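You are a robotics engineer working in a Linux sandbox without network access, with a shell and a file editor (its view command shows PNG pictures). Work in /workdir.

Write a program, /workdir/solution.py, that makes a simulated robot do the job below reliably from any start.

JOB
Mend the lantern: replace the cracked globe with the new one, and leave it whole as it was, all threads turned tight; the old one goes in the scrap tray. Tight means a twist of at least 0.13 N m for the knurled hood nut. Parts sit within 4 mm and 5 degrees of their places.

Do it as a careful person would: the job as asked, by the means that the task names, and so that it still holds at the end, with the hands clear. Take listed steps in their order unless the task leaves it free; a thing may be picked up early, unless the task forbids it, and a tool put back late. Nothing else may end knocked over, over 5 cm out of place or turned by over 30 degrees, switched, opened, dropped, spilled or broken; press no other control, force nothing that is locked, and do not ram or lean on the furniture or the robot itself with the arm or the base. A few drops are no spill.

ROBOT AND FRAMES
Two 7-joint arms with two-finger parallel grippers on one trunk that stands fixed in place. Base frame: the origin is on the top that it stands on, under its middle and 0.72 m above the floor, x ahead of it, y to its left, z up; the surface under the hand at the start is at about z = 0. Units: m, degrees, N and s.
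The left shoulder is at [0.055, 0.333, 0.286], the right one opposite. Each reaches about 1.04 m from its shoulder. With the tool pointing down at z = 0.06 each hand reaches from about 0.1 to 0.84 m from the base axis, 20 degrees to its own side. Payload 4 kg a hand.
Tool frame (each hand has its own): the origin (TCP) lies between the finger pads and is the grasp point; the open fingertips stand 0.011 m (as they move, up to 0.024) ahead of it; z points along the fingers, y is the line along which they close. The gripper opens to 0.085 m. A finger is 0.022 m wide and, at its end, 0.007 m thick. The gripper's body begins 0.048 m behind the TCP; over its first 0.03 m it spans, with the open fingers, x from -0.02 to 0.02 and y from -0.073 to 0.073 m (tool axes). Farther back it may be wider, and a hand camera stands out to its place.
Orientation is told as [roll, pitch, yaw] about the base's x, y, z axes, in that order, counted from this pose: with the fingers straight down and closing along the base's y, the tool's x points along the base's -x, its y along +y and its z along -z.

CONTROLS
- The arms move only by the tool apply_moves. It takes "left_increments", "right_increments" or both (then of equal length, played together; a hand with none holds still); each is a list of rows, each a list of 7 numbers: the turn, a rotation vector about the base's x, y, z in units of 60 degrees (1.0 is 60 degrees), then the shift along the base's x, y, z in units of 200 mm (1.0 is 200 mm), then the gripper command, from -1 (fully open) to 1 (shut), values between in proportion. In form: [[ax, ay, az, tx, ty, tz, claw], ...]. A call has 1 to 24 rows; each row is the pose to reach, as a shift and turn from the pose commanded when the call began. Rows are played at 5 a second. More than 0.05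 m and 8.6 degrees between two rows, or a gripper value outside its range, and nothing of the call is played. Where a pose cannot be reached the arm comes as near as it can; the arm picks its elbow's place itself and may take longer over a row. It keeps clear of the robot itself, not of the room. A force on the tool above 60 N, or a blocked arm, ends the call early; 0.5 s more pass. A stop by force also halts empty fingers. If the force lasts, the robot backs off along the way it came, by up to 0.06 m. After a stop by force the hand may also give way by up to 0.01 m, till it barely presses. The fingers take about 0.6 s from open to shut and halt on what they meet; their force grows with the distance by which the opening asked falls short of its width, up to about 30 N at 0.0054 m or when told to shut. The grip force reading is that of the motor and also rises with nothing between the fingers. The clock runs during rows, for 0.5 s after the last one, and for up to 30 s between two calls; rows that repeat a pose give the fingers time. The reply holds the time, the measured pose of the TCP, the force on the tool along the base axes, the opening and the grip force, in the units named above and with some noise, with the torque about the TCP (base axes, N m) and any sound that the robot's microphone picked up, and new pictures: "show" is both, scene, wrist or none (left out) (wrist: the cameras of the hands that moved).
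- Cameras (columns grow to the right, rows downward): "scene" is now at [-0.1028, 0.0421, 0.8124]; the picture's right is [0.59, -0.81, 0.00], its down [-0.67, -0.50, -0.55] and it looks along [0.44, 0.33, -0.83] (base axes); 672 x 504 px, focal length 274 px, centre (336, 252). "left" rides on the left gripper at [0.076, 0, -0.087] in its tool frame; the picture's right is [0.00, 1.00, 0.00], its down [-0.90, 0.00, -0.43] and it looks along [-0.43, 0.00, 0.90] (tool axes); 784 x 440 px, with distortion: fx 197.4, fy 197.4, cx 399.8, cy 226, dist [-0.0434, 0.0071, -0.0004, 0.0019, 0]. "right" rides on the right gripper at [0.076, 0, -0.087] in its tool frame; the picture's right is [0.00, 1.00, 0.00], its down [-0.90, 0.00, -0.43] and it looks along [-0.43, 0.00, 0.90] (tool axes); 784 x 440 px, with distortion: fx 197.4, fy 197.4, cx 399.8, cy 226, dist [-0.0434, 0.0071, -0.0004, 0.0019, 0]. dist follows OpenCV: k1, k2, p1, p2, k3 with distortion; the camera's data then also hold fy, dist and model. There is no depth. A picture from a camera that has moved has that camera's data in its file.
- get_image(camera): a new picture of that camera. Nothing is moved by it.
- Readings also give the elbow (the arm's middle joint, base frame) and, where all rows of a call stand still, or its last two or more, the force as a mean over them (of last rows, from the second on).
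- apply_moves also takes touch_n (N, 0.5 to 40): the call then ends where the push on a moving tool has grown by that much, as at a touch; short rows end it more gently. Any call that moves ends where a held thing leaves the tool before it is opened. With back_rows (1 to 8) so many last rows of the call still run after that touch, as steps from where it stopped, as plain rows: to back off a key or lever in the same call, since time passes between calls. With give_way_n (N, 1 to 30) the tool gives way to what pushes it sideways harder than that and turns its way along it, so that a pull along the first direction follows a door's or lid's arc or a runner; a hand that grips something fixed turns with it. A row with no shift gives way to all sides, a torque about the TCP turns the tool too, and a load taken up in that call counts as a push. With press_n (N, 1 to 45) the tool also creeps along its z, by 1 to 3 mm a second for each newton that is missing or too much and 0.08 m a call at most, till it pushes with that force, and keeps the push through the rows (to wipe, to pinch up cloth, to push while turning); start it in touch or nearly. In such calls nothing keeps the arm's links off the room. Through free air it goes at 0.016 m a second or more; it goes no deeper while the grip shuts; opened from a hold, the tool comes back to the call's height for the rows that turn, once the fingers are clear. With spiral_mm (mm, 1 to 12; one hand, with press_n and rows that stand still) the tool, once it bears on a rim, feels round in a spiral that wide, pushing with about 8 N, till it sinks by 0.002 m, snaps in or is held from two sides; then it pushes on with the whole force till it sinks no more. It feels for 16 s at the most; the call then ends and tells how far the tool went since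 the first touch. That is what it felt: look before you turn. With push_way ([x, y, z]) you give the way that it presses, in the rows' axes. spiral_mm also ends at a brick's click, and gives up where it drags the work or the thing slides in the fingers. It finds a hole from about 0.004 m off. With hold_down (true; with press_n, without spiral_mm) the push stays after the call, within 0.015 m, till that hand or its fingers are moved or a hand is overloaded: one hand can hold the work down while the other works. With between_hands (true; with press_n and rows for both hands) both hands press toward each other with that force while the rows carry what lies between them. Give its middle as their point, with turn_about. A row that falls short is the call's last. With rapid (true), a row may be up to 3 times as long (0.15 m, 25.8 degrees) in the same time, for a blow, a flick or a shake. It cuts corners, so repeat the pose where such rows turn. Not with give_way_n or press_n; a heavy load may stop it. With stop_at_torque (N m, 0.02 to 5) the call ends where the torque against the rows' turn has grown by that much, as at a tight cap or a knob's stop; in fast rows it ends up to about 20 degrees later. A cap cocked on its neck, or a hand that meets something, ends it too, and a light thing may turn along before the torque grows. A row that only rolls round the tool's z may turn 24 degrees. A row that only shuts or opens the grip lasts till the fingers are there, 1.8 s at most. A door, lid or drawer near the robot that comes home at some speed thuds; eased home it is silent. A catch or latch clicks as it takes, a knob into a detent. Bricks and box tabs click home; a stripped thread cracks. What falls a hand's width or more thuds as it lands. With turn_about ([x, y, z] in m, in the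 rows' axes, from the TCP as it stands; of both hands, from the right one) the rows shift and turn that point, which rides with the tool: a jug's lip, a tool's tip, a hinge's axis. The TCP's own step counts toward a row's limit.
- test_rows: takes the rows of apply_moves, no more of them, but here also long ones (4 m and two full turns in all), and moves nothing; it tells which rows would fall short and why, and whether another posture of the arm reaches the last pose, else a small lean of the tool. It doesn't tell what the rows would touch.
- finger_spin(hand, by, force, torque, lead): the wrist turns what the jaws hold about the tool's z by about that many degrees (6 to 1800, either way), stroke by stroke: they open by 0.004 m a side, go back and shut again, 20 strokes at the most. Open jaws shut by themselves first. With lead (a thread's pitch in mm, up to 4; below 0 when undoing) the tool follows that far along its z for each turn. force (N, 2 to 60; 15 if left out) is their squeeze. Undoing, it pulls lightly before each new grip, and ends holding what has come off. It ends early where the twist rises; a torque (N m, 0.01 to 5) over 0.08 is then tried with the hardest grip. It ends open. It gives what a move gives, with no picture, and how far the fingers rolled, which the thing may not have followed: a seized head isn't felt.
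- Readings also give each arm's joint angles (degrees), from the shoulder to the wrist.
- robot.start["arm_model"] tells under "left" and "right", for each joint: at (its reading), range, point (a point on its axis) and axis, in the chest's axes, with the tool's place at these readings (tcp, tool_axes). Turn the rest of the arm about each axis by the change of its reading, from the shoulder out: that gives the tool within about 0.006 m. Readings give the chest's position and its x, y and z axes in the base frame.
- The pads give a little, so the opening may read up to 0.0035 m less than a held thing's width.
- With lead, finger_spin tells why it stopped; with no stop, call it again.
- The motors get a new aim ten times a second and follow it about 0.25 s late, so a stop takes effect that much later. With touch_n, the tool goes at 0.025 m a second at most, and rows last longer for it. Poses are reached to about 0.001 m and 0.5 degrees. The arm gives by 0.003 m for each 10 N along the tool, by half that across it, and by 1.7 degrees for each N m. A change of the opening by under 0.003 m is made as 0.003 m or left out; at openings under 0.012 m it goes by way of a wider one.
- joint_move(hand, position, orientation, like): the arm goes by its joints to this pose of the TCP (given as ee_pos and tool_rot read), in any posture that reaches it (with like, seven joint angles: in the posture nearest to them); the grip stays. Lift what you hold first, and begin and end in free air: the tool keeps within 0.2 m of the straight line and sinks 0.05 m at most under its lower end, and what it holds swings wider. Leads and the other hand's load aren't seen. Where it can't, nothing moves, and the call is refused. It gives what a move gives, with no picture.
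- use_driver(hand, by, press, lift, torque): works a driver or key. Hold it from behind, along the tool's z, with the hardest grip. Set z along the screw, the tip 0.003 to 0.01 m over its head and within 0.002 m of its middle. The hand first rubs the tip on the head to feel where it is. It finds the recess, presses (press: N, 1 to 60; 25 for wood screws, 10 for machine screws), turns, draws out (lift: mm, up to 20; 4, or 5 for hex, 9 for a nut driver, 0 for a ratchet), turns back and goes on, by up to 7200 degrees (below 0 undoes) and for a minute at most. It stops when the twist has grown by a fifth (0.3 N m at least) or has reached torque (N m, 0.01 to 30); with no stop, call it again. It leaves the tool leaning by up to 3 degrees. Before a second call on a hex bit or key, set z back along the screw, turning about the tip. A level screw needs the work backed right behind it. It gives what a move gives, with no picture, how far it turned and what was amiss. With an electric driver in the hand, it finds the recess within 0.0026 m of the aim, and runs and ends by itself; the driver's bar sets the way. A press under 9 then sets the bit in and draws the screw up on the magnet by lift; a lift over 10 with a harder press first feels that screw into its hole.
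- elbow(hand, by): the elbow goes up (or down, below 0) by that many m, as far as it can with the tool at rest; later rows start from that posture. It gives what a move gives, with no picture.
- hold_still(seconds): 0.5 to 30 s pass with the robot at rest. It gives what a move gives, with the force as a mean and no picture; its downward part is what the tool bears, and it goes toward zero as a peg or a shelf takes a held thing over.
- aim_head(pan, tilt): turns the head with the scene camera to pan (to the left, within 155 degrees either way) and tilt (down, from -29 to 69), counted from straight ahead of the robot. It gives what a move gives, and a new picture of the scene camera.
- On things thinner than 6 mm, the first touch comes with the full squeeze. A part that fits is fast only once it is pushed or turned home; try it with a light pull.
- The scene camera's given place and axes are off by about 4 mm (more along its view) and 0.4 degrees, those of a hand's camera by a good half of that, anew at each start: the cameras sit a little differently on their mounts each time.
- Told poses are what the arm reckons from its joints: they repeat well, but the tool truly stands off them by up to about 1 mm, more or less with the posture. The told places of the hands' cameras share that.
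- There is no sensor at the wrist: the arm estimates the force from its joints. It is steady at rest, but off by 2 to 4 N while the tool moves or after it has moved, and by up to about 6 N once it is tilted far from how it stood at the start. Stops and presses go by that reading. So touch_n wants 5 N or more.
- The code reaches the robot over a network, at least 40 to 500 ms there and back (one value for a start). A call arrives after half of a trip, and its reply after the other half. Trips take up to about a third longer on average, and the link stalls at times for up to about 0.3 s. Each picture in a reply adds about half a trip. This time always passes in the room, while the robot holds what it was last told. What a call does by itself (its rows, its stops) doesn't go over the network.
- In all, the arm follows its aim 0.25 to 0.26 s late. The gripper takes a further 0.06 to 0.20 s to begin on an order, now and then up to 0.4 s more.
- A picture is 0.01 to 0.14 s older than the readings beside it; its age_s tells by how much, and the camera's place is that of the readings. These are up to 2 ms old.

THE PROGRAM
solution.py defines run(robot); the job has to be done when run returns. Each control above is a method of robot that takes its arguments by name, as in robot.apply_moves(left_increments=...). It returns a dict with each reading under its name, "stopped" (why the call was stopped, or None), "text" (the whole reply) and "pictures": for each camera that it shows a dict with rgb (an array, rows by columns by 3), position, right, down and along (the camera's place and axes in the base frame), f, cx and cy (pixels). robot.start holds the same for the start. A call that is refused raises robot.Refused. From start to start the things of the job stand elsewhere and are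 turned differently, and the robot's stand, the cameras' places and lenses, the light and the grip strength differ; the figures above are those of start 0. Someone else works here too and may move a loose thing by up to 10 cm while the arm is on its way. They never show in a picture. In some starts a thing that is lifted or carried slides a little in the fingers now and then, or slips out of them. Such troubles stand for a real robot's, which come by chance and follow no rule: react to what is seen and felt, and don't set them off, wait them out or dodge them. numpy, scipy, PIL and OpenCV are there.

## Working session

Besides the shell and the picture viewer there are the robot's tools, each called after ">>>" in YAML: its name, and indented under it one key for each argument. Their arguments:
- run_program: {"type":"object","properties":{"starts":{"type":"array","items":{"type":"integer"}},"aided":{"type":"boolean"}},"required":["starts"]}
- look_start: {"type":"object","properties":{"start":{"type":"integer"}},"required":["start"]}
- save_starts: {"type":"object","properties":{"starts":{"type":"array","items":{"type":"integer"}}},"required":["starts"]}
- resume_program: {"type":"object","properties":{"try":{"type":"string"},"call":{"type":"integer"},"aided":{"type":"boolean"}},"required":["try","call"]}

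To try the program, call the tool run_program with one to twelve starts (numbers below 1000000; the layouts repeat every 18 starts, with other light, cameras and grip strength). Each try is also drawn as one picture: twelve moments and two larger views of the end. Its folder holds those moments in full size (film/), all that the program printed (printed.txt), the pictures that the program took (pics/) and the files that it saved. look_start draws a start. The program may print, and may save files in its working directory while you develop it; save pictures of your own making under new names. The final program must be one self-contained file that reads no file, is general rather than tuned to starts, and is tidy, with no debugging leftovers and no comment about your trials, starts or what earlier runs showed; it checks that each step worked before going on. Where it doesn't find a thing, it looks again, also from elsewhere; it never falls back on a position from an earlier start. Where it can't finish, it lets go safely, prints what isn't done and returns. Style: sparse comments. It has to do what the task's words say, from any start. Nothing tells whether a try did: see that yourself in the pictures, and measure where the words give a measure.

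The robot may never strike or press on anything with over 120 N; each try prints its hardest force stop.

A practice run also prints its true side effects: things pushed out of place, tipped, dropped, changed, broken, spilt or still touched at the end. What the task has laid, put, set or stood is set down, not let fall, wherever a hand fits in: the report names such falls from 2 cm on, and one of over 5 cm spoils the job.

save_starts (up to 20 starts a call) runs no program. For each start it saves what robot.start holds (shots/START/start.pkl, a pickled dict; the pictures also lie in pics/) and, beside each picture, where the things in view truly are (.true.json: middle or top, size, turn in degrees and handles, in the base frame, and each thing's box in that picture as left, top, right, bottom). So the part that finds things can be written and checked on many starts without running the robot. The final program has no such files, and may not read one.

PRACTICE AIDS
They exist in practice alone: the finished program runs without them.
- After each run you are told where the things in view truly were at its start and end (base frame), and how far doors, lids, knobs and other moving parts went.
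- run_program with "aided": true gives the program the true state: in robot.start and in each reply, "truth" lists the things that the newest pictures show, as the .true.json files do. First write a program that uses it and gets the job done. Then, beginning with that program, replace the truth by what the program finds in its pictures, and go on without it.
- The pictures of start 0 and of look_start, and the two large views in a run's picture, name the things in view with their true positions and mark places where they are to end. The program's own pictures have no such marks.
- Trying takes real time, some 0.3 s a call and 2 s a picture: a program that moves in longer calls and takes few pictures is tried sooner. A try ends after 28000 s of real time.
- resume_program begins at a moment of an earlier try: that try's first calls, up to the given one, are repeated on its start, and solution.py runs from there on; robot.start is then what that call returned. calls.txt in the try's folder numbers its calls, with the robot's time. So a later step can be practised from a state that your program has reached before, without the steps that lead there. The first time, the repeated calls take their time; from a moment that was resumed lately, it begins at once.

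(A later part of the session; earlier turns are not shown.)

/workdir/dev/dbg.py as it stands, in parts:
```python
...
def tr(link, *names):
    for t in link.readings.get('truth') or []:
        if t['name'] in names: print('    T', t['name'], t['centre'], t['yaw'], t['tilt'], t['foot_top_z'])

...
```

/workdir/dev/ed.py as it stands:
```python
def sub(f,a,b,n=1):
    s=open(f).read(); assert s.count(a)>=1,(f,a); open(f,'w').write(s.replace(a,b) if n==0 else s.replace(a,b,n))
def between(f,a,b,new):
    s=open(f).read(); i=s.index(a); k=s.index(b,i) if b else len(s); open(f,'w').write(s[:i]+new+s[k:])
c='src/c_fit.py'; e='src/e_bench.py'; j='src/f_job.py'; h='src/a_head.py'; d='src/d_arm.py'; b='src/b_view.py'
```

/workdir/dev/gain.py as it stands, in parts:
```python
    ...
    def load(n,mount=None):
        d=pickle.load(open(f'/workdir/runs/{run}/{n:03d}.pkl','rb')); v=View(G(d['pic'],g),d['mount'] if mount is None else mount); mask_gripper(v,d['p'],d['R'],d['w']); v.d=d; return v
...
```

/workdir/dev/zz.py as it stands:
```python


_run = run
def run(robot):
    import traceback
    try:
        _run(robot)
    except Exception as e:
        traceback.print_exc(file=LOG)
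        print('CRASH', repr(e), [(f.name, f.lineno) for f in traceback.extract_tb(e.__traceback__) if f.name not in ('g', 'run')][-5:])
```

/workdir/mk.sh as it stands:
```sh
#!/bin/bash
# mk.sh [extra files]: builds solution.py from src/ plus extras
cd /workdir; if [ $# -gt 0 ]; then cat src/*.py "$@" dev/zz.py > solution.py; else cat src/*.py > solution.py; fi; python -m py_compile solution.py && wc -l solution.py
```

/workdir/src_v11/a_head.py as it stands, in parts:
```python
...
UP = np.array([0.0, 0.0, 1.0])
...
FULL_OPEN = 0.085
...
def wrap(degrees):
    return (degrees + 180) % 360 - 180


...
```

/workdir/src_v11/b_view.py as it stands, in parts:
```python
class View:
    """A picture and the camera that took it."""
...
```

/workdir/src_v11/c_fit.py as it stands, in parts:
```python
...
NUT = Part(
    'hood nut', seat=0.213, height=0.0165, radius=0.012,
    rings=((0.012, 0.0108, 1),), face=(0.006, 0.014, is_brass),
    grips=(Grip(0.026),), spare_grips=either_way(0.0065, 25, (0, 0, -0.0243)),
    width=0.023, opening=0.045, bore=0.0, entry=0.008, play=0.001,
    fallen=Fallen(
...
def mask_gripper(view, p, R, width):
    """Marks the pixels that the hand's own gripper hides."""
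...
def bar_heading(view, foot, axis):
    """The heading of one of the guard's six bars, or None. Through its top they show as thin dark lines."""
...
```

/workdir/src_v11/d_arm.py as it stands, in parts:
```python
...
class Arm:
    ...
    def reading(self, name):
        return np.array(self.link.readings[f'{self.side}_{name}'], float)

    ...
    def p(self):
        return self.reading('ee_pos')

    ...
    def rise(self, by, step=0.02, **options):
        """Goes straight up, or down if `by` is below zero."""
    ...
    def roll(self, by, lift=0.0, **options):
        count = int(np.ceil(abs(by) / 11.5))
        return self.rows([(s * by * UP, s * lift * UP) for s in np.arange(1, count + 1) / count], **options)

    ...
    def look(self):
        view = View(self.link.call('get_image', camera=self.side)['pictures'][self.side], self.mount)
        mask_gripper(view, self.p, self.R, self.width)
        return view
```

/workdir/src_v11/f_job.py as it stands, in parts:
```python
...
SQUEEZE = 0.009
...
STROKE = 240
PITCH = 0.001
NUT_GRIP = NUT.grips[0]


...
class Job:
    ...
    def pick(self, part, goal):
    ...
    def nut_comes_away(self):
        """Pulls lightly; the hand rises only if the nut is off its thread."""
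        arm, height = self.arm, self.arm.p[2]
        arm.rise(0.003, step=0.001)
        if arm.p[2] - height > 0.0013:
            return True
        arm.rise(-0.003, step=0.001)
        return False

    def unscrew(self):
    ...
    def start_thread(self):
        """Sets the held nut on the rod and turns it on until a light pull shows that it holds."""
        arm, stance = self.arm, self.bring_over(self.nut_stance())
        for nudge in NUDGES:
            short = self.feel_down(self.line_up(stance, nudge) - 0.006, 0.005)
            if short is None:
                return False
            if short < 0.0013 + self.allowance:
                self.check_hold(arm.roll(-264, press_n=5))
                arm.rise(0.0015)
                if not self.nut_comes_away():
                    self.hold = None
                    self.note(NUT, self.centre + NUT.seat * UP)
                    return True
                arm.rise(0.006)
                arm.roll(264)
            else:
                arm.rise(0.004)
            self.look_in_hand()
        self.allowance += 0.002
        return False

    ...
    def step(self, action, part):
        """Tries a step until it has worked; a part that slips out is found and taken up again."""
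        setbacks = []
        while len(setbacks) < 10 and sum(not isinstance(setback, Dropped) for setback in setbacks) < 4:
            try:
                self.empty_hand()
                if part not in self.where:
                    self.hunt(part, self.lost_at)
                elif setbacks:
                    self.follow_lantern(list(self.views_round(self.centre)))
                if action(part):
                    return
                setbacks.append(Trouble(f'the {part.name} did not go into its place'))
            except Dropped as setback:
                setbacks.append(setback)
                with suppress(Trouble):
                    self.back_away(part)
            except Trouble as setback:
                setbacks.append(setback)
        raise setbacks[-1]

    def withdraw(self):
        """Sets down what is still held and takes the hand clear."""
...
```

```bash
cd /workdir && sed -n 380,704p src/f_job.py
```

```text
    def stances(self, part, foot, grips):
        ignore = (part.name, 'tray') + (self.lantern_names() if foot[2] > 0.05 else ())
        return list(stances(self.arm, self.bench, part, foot, grips, ignore, self.habits.get((part, foot[2] > 0.05))))

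    def remember(self, part, foot, stance):
        """With the same stances on the way back, a part ends turned as it was."""
        if part in (HOOD, BAFFLE, GUARD) and stance.grip in part.grips:
            self.habits.setdefault((part, foot[2] > 0.05), stance)

    def nut_stance(self):
        """The stance from which the nut is turned on to its thread."""
        return Stance(NUT_GRIP, bearing(self.centre - self.arm.base) + 180 + 130, roll=-130 * self.arm.handedness)

    def stance_to_take(self, part, foot, goal, shunned):
        """The best way to take a part, with an eye on where it is to go, and turned away from `shunned` stances."""
        later = [] if goal is None else [self.nut_stance()] if part is NUT else self.stances(part, goal, part.grips)

        def cost(stance):
            costs = [other.cost_with(stance.roll) for other in later if other.grip == stance.grip]
            alike = sum(abs(wrap(stance.yaw - other.yaw)) < 50 for other in shunned)
            return stance.cost + min(costs, default=9) + 5 * alike

        for grips in (part.grips,) if self.on_lantern(part) else (part.grips, part.spare_grips):
            for stance in sorted(self.stances(part, foot, grips), key=cost):
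                above = stance.grip_point(foot) + 0.1 * UP, stance.R
                if self.route(self.hub(), above, part.opening, NARROW) is not None:
                    return stance
        raise Trouble(f'the hand has no room to take the {part.name}')

    def stance_to_put(self, foot):
        posture = self.arm.solve(*self.arm.pose)
        roll = (self.arm.joints if posture is None else posture)[6]
        options = self.stances(self.hold.part, foot, [self.hold.grip])
        return min(options, key=lambda stance: stance.cost_with(roll), default=None)

    def take_hold(self, part, grip, foot, axis=UP):
        R = self.arm.R
        self.hold = Hold(part, grip, (foot - self.arm.p) @ R, axis @ R)
        self.forget(part)

    def look_in_hand(self):
        """Measures how the part sits in the fingers now; it may have slid down."""
        hold, (p, R), view = self.hold, self.arm.pose, self.arm.look()
        self.check_hold()
        slack = np.array([0.003, 0.003, 0.001, 1.0, 1.0, 0.15]) if hold.part is NUT else LOOSE
        seen = None
        for slide in np.arange(4) * min(0.008, hold.part.height / 4):
            fitted = fit_part([view], hold.part, p + R @ hold.foot - slide * UP, R @ hold.axis, slack, (8, 4, 2, 1.5))
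            seen = fitted if seen is None or fitted.support > seen.support + 0.05 else seen
            if seen.support > 0.6:
                break
        if seen.support > 0.45:
            hold.foot, hold.axis = (seen.foot - p) @ R, (hold.axis if hold.part is NUT else seen.axis @ R)
            if hold.part is GUARD:
                bar = bar_heading(view, seen.foot, seen.axis)
                hold.bar = None if bar is None else heading(bar) @ R
        return seen

    def close_in(self, part, stance, hover):
        """Comes down over the part, looking at each stage. Tells whether it has stayed where it was."""
        stages = ((0.1, 0.14, 0.012), (hover, 0.02, 0.006 + 0.006 * self.on_lantern(part)), (None, 0.02, 0.002))
        for lift, within, slack in stages[self.on_lantern(part):]:
            foot = self.where[part]
            if lift:
                self.travel(stance.grip_point(foot) + lift * UP, stance.R, part.opening)
            else:
                self.arm.settle(stance.grip_point(foot) + hover * UP, stance.R, 0.0006)
            seen = self.sight(part, foot, within)
            if seen is None:
                if within > 0.1 or self.on_lantern(part):
                    self.hunt(part, foot)
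                return False
            self.note(part, seen)
            if dist(seen, foot) > slack:
                return False
        return True

    def close_on(self, part, p, R, hover):
        """Sinks to a pose from `hover` above it and shuts the fingers. Tells whether they hold the part."""
        arm = self.arm
        arm.settle(p + hover * UP, R, 0.001)
        short = self.feel_down(arm.p[2] - p[2], 0)
        if short is None or short < 0.0015:
            arm.grip(part.width - SQUEEZE)
            if abs(arm.width - part.width) < 0.004:
                return True
            arm.grip(part.opening)
        arm.rise(hover + 0.02)
        return False

    def pick(self, part, goal):
        tried = []
        for _ in range(8):
            stance = self.stance_to_take(part, self.where[part], goal, tried[2:])
            tried.append(stance)
            hover = 0.04 if stance.grip.lean else 0.03
            if self.close_in(part, stance, hover):
                foot = self.where[part]
                if self.close_on(part, stance.grip_point(foot), stance.R, hover):
                    self.remember(part, foot, stance)
                    return self.take_hold(part, stance.grip, foot)
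        raise Trouble(f'the {part.name} could not be picked up')

    def pose_for(self, foot, stance):
        """The tool's pose that has the held part upright, with its foot there."""
        hold, R = self.hold, stance.R
        askew = np.cross(R @ hold.axis, UP)
        if np.linalg.norm(askew) > np.radians(2.0):
            R = turned(unit(askew) * tilt_of(R @ hold.axis)) @ R
        return foot + hold.part.bore * UP - R @ (hold.foot + hold.part.bore * hold.axis), R

    def let_go(self, foot):
        part, self.hold = self.hold.part, None
        self.arm.grip(part.opening)
        self.note(part, foot)
        self.arm.rise(0.04, step=0.01)

    def pose_over(self, foot, stance):
        return self.pose_for(at_height(foot, self.carry_height(foot)), stance)

    def set_down(self, foot):
        """Stands the held part on the bench or in the tray."""
        stance = self.stance_to_put(foot)
        if stance is None:
            return False
        self.carry(*self.pose_over(foot, stance))
        self.look_in_hand()
        self.check_hold(self.arm.line(*self.pose_over(foot, stance)))
        short = self.feel_down(self.held_foot()[2] - foot[2], 0.012)
        if short is not None and short < 0.012:
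            self.remember(self.hold.part, foot, stance)
            self.let_go(foot)
            return True
        self.arm.rise(0.03)
        return False

    def open_places(self, part, near):
        """Free places within reach, some way apart from each other, best first."""
        places = []
        for foot in self.bench.free_places(part, near):
            if 0.24 < dist(foot, self.arm.base) < 0.72 and all(dist(foot, other) > 0.06 for other in places):
                places.append(foot)
                yield foot

    def parking_place(self):
        """A free place that the held part gets to with ease and at little risk, out of the globes' ways."""
        part, base, begin, options = self.hold.part, self.arm.base, self.lifted_pose(), []
        ends = [self.tray] + ([self.where[NEW_GLOBE]] if NEW_GLOBE in self.where else [])
        lanes = np.vstack([np.linspace(self.centre, end, 12) for end in ends])
        for foot in self.open_places(part, self.held_foot()):
            cost, stance = np.inf, self.stance_to_put(foot)
            if stance and (stance.grip in part.grips or self.stances(part, foot, part.grips)):
                end = self.pose_over(foot, stance)
                risk, way = self.low_way(begin, end)
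                cost = 2 * stance.cost + (60 if way is None and self.route(begin, end) is not None else risk)
            in_lane = max(0, 0.06 + part.radius - min(dist(foot, spot) for spot in lanes))
            by_lantern = max(0, 0.15 + part.radius - dist(foot, self.centre))
            by_mast = max(0, 0.2 - np.linalg.norm(np.linspace(base, foot, 12), axis=1).min())
            options.append((cost + 500 * in_lane * part.height + 40 * by_lantern + 50 * by_mast, foot))
            if len(options) > 24 or (len(options) > 11 and min(cost for cost, _ in options) < 10):
                break
        cost, foot = min(options, key=lambda option: option[0], default=(np.inf, None))
        if cost == np.inf:
            raise Trouble(f'there is no free place for the {part.name}')
        return foot

    def park(self):
        for _ in range(3):
            foot = self.parking_place()
            if self.set_down(foot):
                return
            self.bench.stand(f'something at {foot}', foot, 0.04, 0.08)
        raise Trouble(f'the {self.hold.part.name} could not be set down')

    def line_up(self, stance, nudge):
        """Brings the held part just above where it enters its place on the lantern. Gives the way left."""
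        part = self.hold.part
        aside = part.play * (nudge[0] * heading(stance.yaw) + nudge[1] * heading(stance.yaw + 90))
        above = part.entry + 0.004
        self.arm.settle(*self.pose_for(self.centre + aside + (part.seat + above) * UP, stance), within=0.4 * part.play)
        self.check_hold()
        return (self.arm.p + self.arm.R @ self.hold.foot)[2] - part.seat

    def bars_as_before(self, stance):
        """The stance, turned if need be so that the held guard's bars come to stand where they stood."""
        if self.hold.bar is None or self.bars is None:
            return stance
        off = wrap(6 * (self.bars - bearing(stance.R @ self.hold.bar))) / 6
        for turn in (off, off - 60 * np.sign(off)) if abs(off) > 1.5 else ():
            other = replace(stance, yaw=stance.yaw + turn)
            p = other.grip_point(at_height(self.centre, GUARD.seat))
            if work_cost(self.arm, self.bench, p, other.R, GUARD.opening, self.lantern_names())[0] < stance.cost + 2:
                return other
        return stance

    def bring_over(self, stance):
        """Takes the held part over the rod and down to where it enters its place. Gives the stance it ends in."""
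        arm, part = self.arm, self.hold.part
        if dist(self.held_foot(), self.centre) > 0.04:
            self.carry(*self.pose_for(self.centre + OVER_ROD * UP, stance))
        else:
            self.lift()
        self.look_in_hand()
        stance = self.bars_as_before(stance)
        p, R = self.pose_for(self.centre + (ROD_TOP + 0.015) * UP, stance)
        self.check_hold(arm.line(p, R))
        drop = ROD_TOP + 0.015 - (part.seat + part.entry + 0.01)
        if drop > 0.003 and arm.line(p - drop * UP, R, step=0.005, touch_n=8):
            self.check_hold()
        return stance

    def off_seat(self, part):
        """How far to the side of its place the part stands, or None if it is not seen there."""
        seat = at_height(self.centre, part.seat)
        rim = (*part.rings[0][:2], 0) if part is BAFFLE else part.rings[0]
        seen = fit_part([self.arm.look()], replace(part, rings=(rim, part.rings[1])), seat)
        return at_height(seen.foot - seat, 0) if seen.support > 0.3 else None

    def sits_well(self, part):
        off = self.off_seat(part)
        return off is not None and np.linalg.norm(off) < 0.003

    def true_up(self):
        """Shifts the held part, which stands loosely in its place, to the very middle. Needs a view from above."""
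        for _ in range(3):
            off = self.off_seat(self.hold.part)
            if off is None or not 0.001 < np.linalg.norm(off) < 0.005:
                return
            self.check_hold(self.arm.line(self.arm.p - off + 0.005 * UP, step=0.002))
            self.feel_down(0.005, 0.004)

    def seat(self):
        """Lowers the held part into its place on the lantern."""
        part = self.hold.part
        stance = self.stance_to_put(at_height(self.centre, part.seat))
        if stance is None:
            return False
        stance = self.bring_over(stance)
        for nudge in NUDGES:
            short = self.feel_down(self.line_up(stance, nudge), 0.006)
            if short is not None and short < 0.0025:
                if part in (NEW_GLOBE, GUARD) and stance.grip.lean > 0:
                    self.true_up()
                self.let_go(at_height(self.centre, part.seat))
                return True
            self.arm.line(self.pose_for(self.centre + (part.seat + part.entry + 0.004) * UP, stance)[0], step=0.008)
            self.look_in_hand()
            if short is None:
                break
        return False

    # Parts that have fallen over

    def cost_at(self, part, pose):
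        return work_cost(self.arm, self.bench, *pose, part.opening, (part.name, 'tray'))[0]

    def turning_cost(self, lie):
        around = np.r_[lie.middle, 1.5 * lie.part.radius][None]
        if self.bench.gaps(around, (lie.part.name,)).min() < 0.01 or self.bench.from_edge(lie.middle) < 0.08:
            return np.inf
        return sum(self.cost_at(lie.part, pose) for pose in lie.turning_poses())

    def take_fallen(self, lie, grip):
        p, R = lie.pose(grip)
        part = replace(lie.part, width=lie.part.height) if abs(R[:, 1] @ lie.axis) > 0.7 else lie.part
        self.travel(p + 0.05 * UP, R, part.opening)
        if not self.close_on(part, p, R, 0.05):
            raise Trouble(f'the fallen {part.name} could not be picked up')
        self.take_hold(part, None, lie.foot, lie.axis)

    def lay_down(self):
        """Lowers the held part on to what is under it, however it is turned. Gives the place."""
        self.check_hold()
        arm, part = self.arm, self.hold.part
        rims = arm.p + self.hold.spheres()[:, :3] @ arm.R.T
        self.feel_down(rims[:, 2].min(), 0.012)
        self.hold = None
        arm.grip(part.opening)
        arm.rise(0.05, step=0.01)
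        return rims.mean(0)

    def turn_up(self, lie):
        """Gives a fallen part a quarter turn, just high enough for its rim to swing clear."""
        _, (p, R) = lie.turning_poses()
        self.take_fallen(lie, lie.part.fallen.turning_grip)
        self.check_hold(self.arm.rise(lie.part.radius + 0.01, step=0.008))
        self.check_hold(self.arm.line(p + 0.025 * UP, R))
        return self.lay_down()

    def shift(self, lies):
        """Moves a fallen part, as it lies, to where the hand has room to turn it up."""
        part = lies[0].part
        ways = [(lie, grip) for lie in lies for grip in part.fallen.grips]
        lie, grip = min(ways, key=lambda way: self.cost_at(part, way[0].pose(way[1])) + abs(way[1].lean) / 60)
        goals = []
        for place in islice(self.open_places(replace(part, radius=0.06), lie.middle), 16):
            for goal in (lie.moved(place, turn) for turn in range(0, 360, 30)):
                p, R = goal.pose(grip)
                cost = self.turning_cost(goal) + self.cost_at(part, (p, R)) + 3 * dist(place, lie.middle)
                goals += [(cost, (p + 0.025 * UP, R))] if cost < np.inf else []
        if not goals or self.cost_at(part, lie.pose(grip)) == np.inf:
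            raise Trouble(f'the hand has no room to stand the {part.name} up')
        self.take_fallen(lie, grip)
        goals = sorted(goals, key=lambda goal: goal[0])[:20]
        _, end = min(goals, key=lambda goal: 4 * goal[0] + self.low_way(self.lifted_pose(), goal[1])[0])
        self.carry(*end)
        return self.lay_down()

    def stand_up(self, part, place):
        """Looks closely at a part that may have fallen over and moves it till it stands. Gives its foot, or None."""
        for _ in range(6):
            self.lost_at = place = at_height(place, 0)
            self.bench.stand(part.name, place, 1.5 * part.radius, 2 * part.radius)
            views = list(self.views_round(place, 0.15 + 4 * part.radius))
            seen = find_any_way_up(views, part, place, self.bench) if views else None
            if seen is None or seen.support < 0.35:
                return None
            if seen.axis[2] > 0.9:
                return at_height(seen.foot, 0)
            lies = lies_of(part, seen)
            lie = min(lies, key=self.turning_cost)
            place = self.turn_up(lie) if self.turning_cost(lie) < np.inf else self.shift(lies)
        return None
```

```bash
cd /workdir && cat >> dev/pulls.py <<'EOF'
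for away in (False, True):
    r = np.array([x[3:] for x in rows if x[2] == away])
    print('score', away, np.percentile(r[:, 0] + 0.3 * (r[:, 2] - r[:, 1]), [0, 1, 50, 99, 100]).round(2))
EOF
python dev/pulls.py | tail -2; sed -n 36,132p src/c_fit.py
```

```text
score False [-3.24 -3.05 -2.64 -1.38 -0.28]
score True [1.39 1.57 2.78 3.94 4.16]
@dataclass(frozen=True)
class Grip:
    """The TCP stands `offset`, in tool axes, from this height on a part's axis; the tool leans against that axis."""
    height: float
    lean: float = 0.0
    offset: tuple = (0.0, 0.0, 0.0)
    turn: float = 0.0


@dataclass(frozen=True)
class Fallen:
    """How a part that has fallen over is told and taken. Its grips lean against the vertical, after their
    `turn` away from the way in which its axis points."""
    outline: tuple       # (radius, height) of the circles that bound it
    has_colour: object
    contrast: tuple      # the mix of red, green and blue in which it stands out from the bench
    turning_grip: Grip
    grips: tuple         # for moving it as it lies


@dataclass(frozen=True)
class Part:
    """A round part of the lantern. Heights count from its foot."""
    name: str
    seat: float          # height of its foot on the lantern
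    height: float
    radius: float
    rings: tuple         # (radius, height, edge); edge 1: lighter inside, -1: darker inside, 0: any change
    face: tuple          # (radius, height, colour test) of a circle on its surface
    grips: tuple
    spare_grips: tuple   # for cramped or far places on the bench
    width: float         # opening when held
    opening: float       # opening on the way in
    bore: float          # height of the opening that has to be lined up
    entry: float         # how far above its seat that opening comes into play
    play: float
    carry: float = 0.03  # height at which its foot is carried
    window: float = 1.0  # radius of the opening on top through which its lower rings are seen
    telltale: int = 0    # the ring that tells it from the part below it
    fallen: Fallen = None


def either_way(height, lean, offset=(0.0, 0.0, 0.0)):
    return Grip(height, lean, offset), Grip(height, -lean, offset)


RING_PINCHES = ((0, 0.0383, -0.0145), (0, -0.0383, -0.0145))
NUT = Part(
    'hood nut', seat=0.213, height=0.0165, radius=0.012,
    rings=((0.012, 0.0108, 1),), face=(0.006, 0.014, is_brass),
    grips=(Grip(0.026),), spare_grips=either_way(0.0065, 25, (0, 0, -0.0243)),
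    width=0.023, opening=0.045, bore=0.0, entry=0.008, play=0.001,
    fallen=Fallen(
        ((0.012, 0.0), (0.012, 0.0108), (0.006, 0.0147), (0.003, 0.0161)), is_brass, WARMTH,
        turning_grip=Grip(0.0055, 55, (0, 0, -0.0235)),
        grips=tuple(Grip(0.007, lean, (0, 0, -0.0205), turn) for lean in (0, 30, -30) for turn in (0, 90, 180, 270))))
HOOD = Part(
    'hood', seat=0.177, height=0.036, radius=0.064,
    rings=((0.064, 0.001, 0), (0.0037, 0.036, -1)), face=(0.05, 0.008, is_brass),
    grips=(Grip(0.0445),), spare_grips=either_way(0.025, 28, (0, 0, -0.021)),
    width=0.0517, opening=0.072, bore=0.035, entry=0.01, play=0.001)
BAFFLE = Part(
    'heat baffle', seat=0.173, height=0.036, radius=0.045,
    rings=((0.045, 0.003, 1), (0.0125, 0.036, 1), (0.0057, 0.036, -1)), face=(0.037, 0.004, is_steel),
    grips=(Grip(0.0415),), spare_grips=either_way(0.019, 28, (0, 0, -0.0243)),
    width=0.0239, opening=0.048, bore=0.003, entry=0.047, play=0.001, telltale=1)
GUARD = Part(
    'globe guard', seat=0.09, height=0.083, radius=0.047,
    rings=((0.0467, 0.0825, 1), (0.0335, 0.083, -1), (0.0436, 0.0, -1)), face=(0.04, 0.083, is_steel),
    grips=tuple(Grip(0.081, 35, pinch) for pinch in RING_PINCHES),
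    spare_grips=tuple(Grip(0.081, lean, pinch) for pinch in RING_PINCHES for lean in (0, -30)),
    width=0.0157, opening=0.025, bore=0.0, entry=0.082, play=0.002, window=0.031)
OLD_GLOBE = Part(
    'cracked globe', seat=0.09, height=0.078, radius=0.0405,
    rings=((0.0405, 0.078, 1), (0.0375, 0.078, -1), (0.0375, 0.0, -1)), face=(0.039, 0.078, is_glass),
    grips=either_way(0.065, 35), spare_grips=(Grip(0.065), Grip(0.065, 55)),
    width=0.08, opening=FULL_OPEN, bore=0.0, entry=0.012, play=0.002, carry=0.045,
    fallen=Fallen(
        ((0.0405, 0.0), (0.0405, 0.078)), is_lit_glass, LIGHTNESS, turning_grip=Grip(0.065, 55),
        grips=(*(Grip(0.065, lean) for lean in (0, 30, 55)), *(Grip(0.065, -lean, turn=180) for lean in (30, 45)),
               *(Grip(0.039, lean, (0, 0, -0.031), 90) for lean in (0, 30, -30, 45, -45)))))
NEW_GLOBE = replace(OLD_GLOBE, name='new globe', face=(0.02, 0.03, is_glass))
PLATE = replace(OLD_GLOBE, name='globe plate', height=0.0, rings=((0.05, 0.0, 0),), face=(0.043, 0.0, is_glass))

# How far a fit may stray: in x, y and z, in its two tilts, and in the edges' bias in pixels.
STANDING = np.array([0.004, 0.004, 0.0006, 0.05, 0.05, 0.15])
LOOSE = np.array([0.004, 0.004, 0.004, 4.0, 4.0, 0.15])
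PINNED = np.array([0.0001, 0.0001, 0.0001, 0.01, 0.01, 0.15])


@dataclass
class Sighting:
    foot: np.ndarray
    axis: np.ndarray
    support: float
```

```bash
cd /workdir && python - <<'EOF'
exec(open('/workdir/dev/ed.py').read())
sub(j, '''        """Pulls lightly; the hand rises only if the nut is off its thread."""
        arm, height = self.arm, self.arm.p[2]
        arm.rise(0.003, step=0.001)
        if arm.p[2] - height > 0.0013:
            return True
        arm.rise(-0.003, step=0.001)
        return False
''', '''        """Pulls lightly, twice. A nut that is off its thread rises with the hand; one that is on it pulls back."""
        arm = self.arm
        height, force = arm.p[2], arm.reading('force')[2]
        for pulled in (0.003, 0.006):
            arm.rise(0.003, step=0.001)
            if arm.p[2] - height - ARM_GIVE * (force - arm.reading('force')[2]) < pulled / 5:
                arm.rise(-pulled, step=0.001)
                return False
        return True
''')
sub(j, '''                arm.rise(0.006)
                arm.roll(264)
''', '''                arm.rise(0.003)
                arm.roll(264)
''')
sub(j, '''PITCH = 0.001
''', '''PITCH = 0.001
ARM_GIVE = 0.0003
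''')
sub(j, '''            except Trouble as setback:
                setbacks.append(setback)
        raise setbacks[-1]
''', '''            except Trouble as setback:
                setbacks.append(setback)
            print(f'Setback: {setbacks[-1]}.')
        raise setbacks[-1]
''')
EOF
diff -r src_v11 src; cat > dev/e18.py <<'EOF'


def run(robot):
    job = Job(robot); arm = job.arm = job.arms[0]
    arm.claw = 1 - 2 * (NUT.width - SQUEEZE) / FULL_OPEN
    arm.roll(-264, press_n=5); arm.rise(0.0015)
    print('before', arm.p * 1000, arm.reading('force'))
    print('away', job.nut_comes_away(), arm.p * 1000, arm.reading('force'))
    arm.look(); tr(job.link, 'knurled hood nut', 'storm lantern')
EOF
./mk.sh dev/dbg.py dev/e18.py
```

```text
diff -r src_v11/f_job.py src/f_job.py
10a11
> ARM_GIVE = 0.0003
727,733c728,736
<         """Pulls lightly; the hand rises only if the nut is off its thread."""
<         arm, height = self.arm, self.arm.p[2]
<         arm.rise(0.003, step=0.001)
<         if arm.p[2] - height > 0.0013:
<             return True
<         arm.rise(-0.003, step=0.001)
<         return False
---
>         """Pulls lightly, twice. A nut that is off its thread rises with the hand; one that is on it pulls back."""
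>         arm = self.arm
>         height, force = arm.p[2], arm.reading('force')[2]
>         for pulled in (0.003, 0.006):
>             arm.rise(0.003, step=0.001)
>             if arm.p[2] - height - ARM_GIVE * (force - arm.reading('force')[2]) < pulled / 5:
>                 arm.rise(-pulled, step=0.001)
>                 return False
>         return True
766c769
<                 arm.rise(0.006)
---
>                 arm.rise(0.003)
874a878
>             print(f'Setback: {setbacks[-1]}.')
1934 solution.py
```

>>> resume_program:
  try: "050_start435"
  call: 362
  aided: true

```text
start 435: the program ran to its end; ended at 679 s after 5 calls; force stops 0; side effects: sl nut is still touched; picture: runs/052_start435/film.png
truly, at the start (base frame, m): globe middle [0.153, 0.168, 0.039], turned 96.0 degrees; globe guard middle [0.255, 0.283, 0.132], turned -135.0 degrees; lantern hood middle [0.255, 0.283, 0.195], turned -135.0 degrees; knurled hood nut middle [0.255, 0.283, 0.221], turned -135.0 degrees; cracked globe middle [0.255, 0.283, 0.129], turned -135.0 degrees; scrap top [0.453, 0.509, 0.004], turned -135.0 degrees; lantern leaflet middle [0.396, -0.018, 0.133], turned -126.0 degrees; storm lantern middle [0.256, 0.285, 0.11], turned -135.0 degrees
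truly, at the end (base frame, m): globe middle [0.254, 0.282, 0.129], turned 162.0 degrees; globe guard middle [0.252, 0.282, 0.132], turned -153.0 degrees; lantern hood middle [0.253, 0.283, 0.195], turned -135.0 degrees; knurled hood nut middle [0.254, 0.283, 0.226], turned -170.0 degrees; cracked globe middle [0.451, 0.508, 0.043], turned -107.0 degrees; scrap top [0.453, 0.509, 0.004], turned -135.0 degrees; storm lantern middle [0.256, 0.285, 0.11], turned -135.0 degrees; lantern leaflet middle [0.396, -0.018, 0.133], turned -126.0 degrees; scrap tray middle [0.453, 0.509, 0.015], turned -135.0 degrees
before [254.  282.9 244.5] [-0.6 -0.9  0.7]
away False [254.  282.5 246.2] [-1.4 -3.7  0.9]
    T knurled hood nut [0.254, 0.283, 0.226] -170.0 0 [0.218, 0.235]
    T storm lantern [0.256, 0.285, 0.11] -135.0 0 [0.0, 0.221]
```

```bash
cd /workdir && cp solution_v11.py solution.py; sed -n 286,306p src/c_fit.py; cat dev/lib.py; grep -n "GUARD\|globe guard" runs/049_start370/log.txt | head -30 | cut -c1-220; ls runs/049_start370/*.pkl | wc -l
```

```text
def shows_bore(view, foot):
    """Whether the nut that stands there has its open end up."""
    foot = fit_part([view], NUT, foot).foot
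    middle, face = (view.colours(circle(foot, UP, r, NUT.height, 24))[..., 0].mean() for r in (0.0012, 0.0075))
    return middle < 0.7 * face


def bar_heading(view, foot, axis):
    """The heading of one of the guard's six bars, or None. Through its top they show as thin dark lines."""
    angles, heights = np.arange(0, 360, 0.5), np.linspace(0.004, 0.06, 29)[:, None]
    points = foot + heights[..., None] * axis + 0.0445 * heading(angles)
    seen = view.shows(view.project(points)) & in_window(view, GUARD, foot, axis, points)
    light = np.where(seen, view.colours(points) @ LIGHTNESS, 0)
    darker = (np.minimum(np.roll(light, 8, 1), np.roll(light, -8, 1)) - light).clip(0, 30) * seen
    score = ndimage.gaussian_filter1d(darker.reshape(-1, 120).sum(0), 2, mode='wrap')
    best = np.argmax(score)
    return angles[best] if score[best] > 1.5 * np.roll(score, -best)[8:-7].max() else None


def calibrate(views, foot):
import sys,pickle,json,glob
for _f in sorted(glob.glob('/workdir/src/*.py')): exec(compile(open(_f).read(),_f,'exec'))
from PIL import Image
def start(s): return pickle.load(open(f'/workdir/shots/{s}/start.pkl','rb'))
def truth(s):
    T={}
    for ss in (s%18,s%18+18,s):
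      for c in ('scene','left','right'):
        j=json.load(open(f'/workdir/shots/{ss}/pics/000_{c}.true.json'))
        for t in (j if isinstance(j,list) else j.get('things',j.get('truth'))): T[t['name']]=t
    return T
def save(ims,cols,name='/tmp/a.png'):
    ims=[np.clip(i,0,255).astype(np.uint8) for i in ims]; ims=[np.dstack([i]*3) if i.ndim==2 else i for i in ims]
    ims+=[0*ims[0]]*(-len(ims)%cols)
    Image.fromarray(np.vstack([np.hstack(ims[i:i+cols]) for i in range(0,len(ims),cols)])).save(name)
FIX4=np.array([-.00038,-.00075,-.0077,.08,.17,.04])
np.set_printoptions(precision=2,suppress=True,linewidth=170)
def V(f,w=None,fix=FIX4):
    d=pickle.load(open('/workdir/runs/'+f+'.pkl','rb')); v=View(d['pic'],fix); v.d=d
    w=d.get('w',w)
    if w is not None: mask_gripper(v,d['p'],d['R'],w)
    return v
def show(v,part=None,s=None,P=None,h=80,size=400,mask=True):
    sc=size/(2*h)
    u=v.project(P if P is not None else s.foot+s.axis*part.rings[0][1]).round().astype(int)
    rgb=v.picture['rgb'].copy()
    if mask: rgb[...,1]=np.where(v.hidden,np.minimum(rgb[...,1].astype(int)+40,255),rgb[...,1])
    im=np.array(Image.fromarray(rgb).crop((u[0]-h,u[1]-h,u[0]+h,u[1]+h)).resize((size,size),Image.BICUBIC))
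    if part and s:
      for r,z,_ in part.rings:
        for p in (v.project(circle(s.foot,s.axis,r,z,40 if r>.02 else 12))-u+h+.5)*sc-.5: cv2.circle(im,tuple(p.round().astype(int)),1,(255,0,0),-1)
    return im
179:#139 [356] stance_to_take(globe guard,[310.9,141.4,90.0],None,()) -> St(193,35,1)
184:#144 [366] sight(globe guard,[310.9,141.4,90.0],0.0200) -> [310.6,142.1,90.0]
187:#147 [371] sight(globe guard,[310.6,142.1,90.0],0.0200) -> [310.5,142.3,90.0]
188:#147 [371] close_in(globe guard,St(193,35,1),0.0400) -> True
191:   #149 T globe guard [0.311, 0.143, 0.132] yaw 44.0 tilt 0
193:#149 [376] pick(globe guard,None) -> None
195:   #150 T globe guard [0.311, 0.143, 0.152] yaw 43.0 tilt 0
197:   #151 T globe guard [0.311, 0.143, 0.284] yaw 43.0 tilt 0
199:   #152 T globe guard [0.272, -0.098, 0.072] yaw 26.0 tilt 1
203:   #155 T globe guard [0.271, -0.099, 0.042] yaw 26.0 tilt 1
209:#157 [410] put_aside(globe guard) -> True
304:#222 [532] stance_to_take(globe guard,[270.9,-98.6,0.0],[310.6,141.4,90.0],()) -> St(176,35,1)
308:#226 [539] sight(globe guard,[270.9,-98.6,0.0],0.1400) -> [270.7,-99.0,0.0]
311:#229 [543] sight(globe guard,[270.7,-99.0,0.0],0.0200) -> [270.7,-98.9,0.0]
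312:#230 [543] sight(globe guard,[270.7,-98.9,0.0],0.0200) -> [270.7,-98.9,0.0]
313:#230 [543] close_in(globe guard,St(176,35,1),0.0400) -> True
317:#232 [550] pick(globe guard,[310.6,141.4,90.0]) -> None
318:   #233 T globe guard [0.271, -0.098, 0.062] yaw 26.0 tilt 0
320:   #234 T globe guard [0.271, -0.098, 0.071] yaw 26.0 tilt 0
322:   #235 T globe guard [0.31, 0.143, 0.284] yaw 44.0 tilt 0
326:   #237 T globe guard [0.311, 0.14, 0.279] yaw 43.0 tilt 0
328:   #238 T globe guard [0.311, 0.14, 0.226] yaw 43.0 tilt 0
330:   #239 T globe guard [0.311, 0.14, 0.219] yaw 43.0 tilt 0
333:   #240 T globe guard [0.311, 0.14, 0.132] yaw 43.0 tilt 0
336:#241 [569] off_seat(globe guard) -> [1.0,-1.9,0.0]
337:   #242 T globe guard [0.31, 0.142, 0.136] yaw 43.0 tilt 0
339:   #243 T globe guard [0.31, 0.142, 0.132] yaw 43.0 tilt 0
342:#244 [573] off_seat(globe guard) -> [-0.5,0.7,0.0]
346:#247 [577] off_seat(globe guard) -> [-0.5,0.8,0.0]
347:#247 [577] sits_well(globe guard) -> True
84
```

```bash
cd /workdir && cat > dev/barseat.py <<'EOF'
exec(open('/workdir/dev/lib.py').read())
import re, os
res = []
for f in sorted(glob.glob('/workdir/runs/04[189]*/log.txt')):
    d = os.path.dirname(f)
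    L = open(f).read().split('\n')
    out = []
    for l in L:
        m = re.match(r'#(\d+) \[\d+\] sight\(globe guard,\[[^\]]*,90.0\],[\d.]+\) -> \[([^\]]*)\]', l)
        if 'pick(globe guard' in l: break
        if m and os.path.exists(f'{d}/{int(m[1]):03d}.pkl'):
            k = pickle.load(open(f'{d}/{int(m[1]):03d}.pkl', 'rb'))
            v = View(k['pic'], k['mount']); mask_gripper(v, k['p'], k['R'], k['w'])
            foot = np.array(eval(m[2])) / 1000
            t = [t for t in k['truth'] if t['name'] == 'globe guard'][0]
            b = bar_heading(v, foot, UP)
            out.append(None if b is None else round(wrap(6 * (b - t['yaw'])) / 6, 1))
    print(d[-12:], out)
EOF
python dev/barseat.py
```

```text
041_start205 [np.float64(15.0), np.float64(-0.5)]
041_start349 [np.float64(3.0), np.float64(7.0)]
041_start350 [np.float64(-0.5), None]
041_start351 [None, np.float64(-0.5)]
041_start352 [np.float64(-2.5), None]
041_start353 [None, np.float64(0.5)]
041_start354 [np.float64(12.0), np.float64(11.0)]
041_start355 [np.float64(0.0), np.float64(-0.5)]
041_start356 [np.float64(-18.0), None]
041_start357 [np.float64(1.5), None]
041_start358 [None, None]
/041_start39 [np.float64(-11.0), np.float64(-9.5)]
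048_start353 [np.float64(-4.0), None]
048_start359 [None, np.float64(0.5)]
048_start360 [None, np.float64(-20.0)]
048_start361 [np.float64(-0.5), np.float64(0.0)]
048_start362 [np.float64(12.5), np.float64(0.0)]
048_start363 [None, None]
048_start364 [None, None]
048_start365 [np.float64(22.0), np.float64(28.0)]
048_start366 [np.float64(0.5), None]
048_start367 [np.float64(4.5), None]
048_start368 [None, None]
048_start369 [None, np.float64(12.0)]
049_start370 [np.float64(12.0), np.float64(10.5)]
049_start371 [np.float64(-6.5), None]
049_start372 [np.float64(0.5), np.float64(1.5)]
049_start373 [np.float64(0.0), None]
049_start374 [np.float64(-18.0), None]
049_start375 [np.float64(-3.0), np.float64(-1.5)]
049_start376 [np.float64(0.0), np.float64(0.0)]
049_start377 [None, np.float64(-11.0)]
049_start378 [np.float64(0.5), np.float64(1.0)]
049_start379 [np.float64(0.0), None]
049_start380 [np.float64(0.0), np.float64(-0.5)]
049_start381 [np.float64(-11.5), None]
```

```bash
cd /workdir && ./mk.sh && python -m pyflakes solution.py 2>&1 | head; awk 'length>120' solution.py | wc -l; grep -n "open(\|pickle\|truth" solution.py | head; rm -rf src_v12; cp -r src src_v12; cp solution.py solution_v12.py
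```

```text
1842 solution.py
python3.13: No module named pyflakes
0
```

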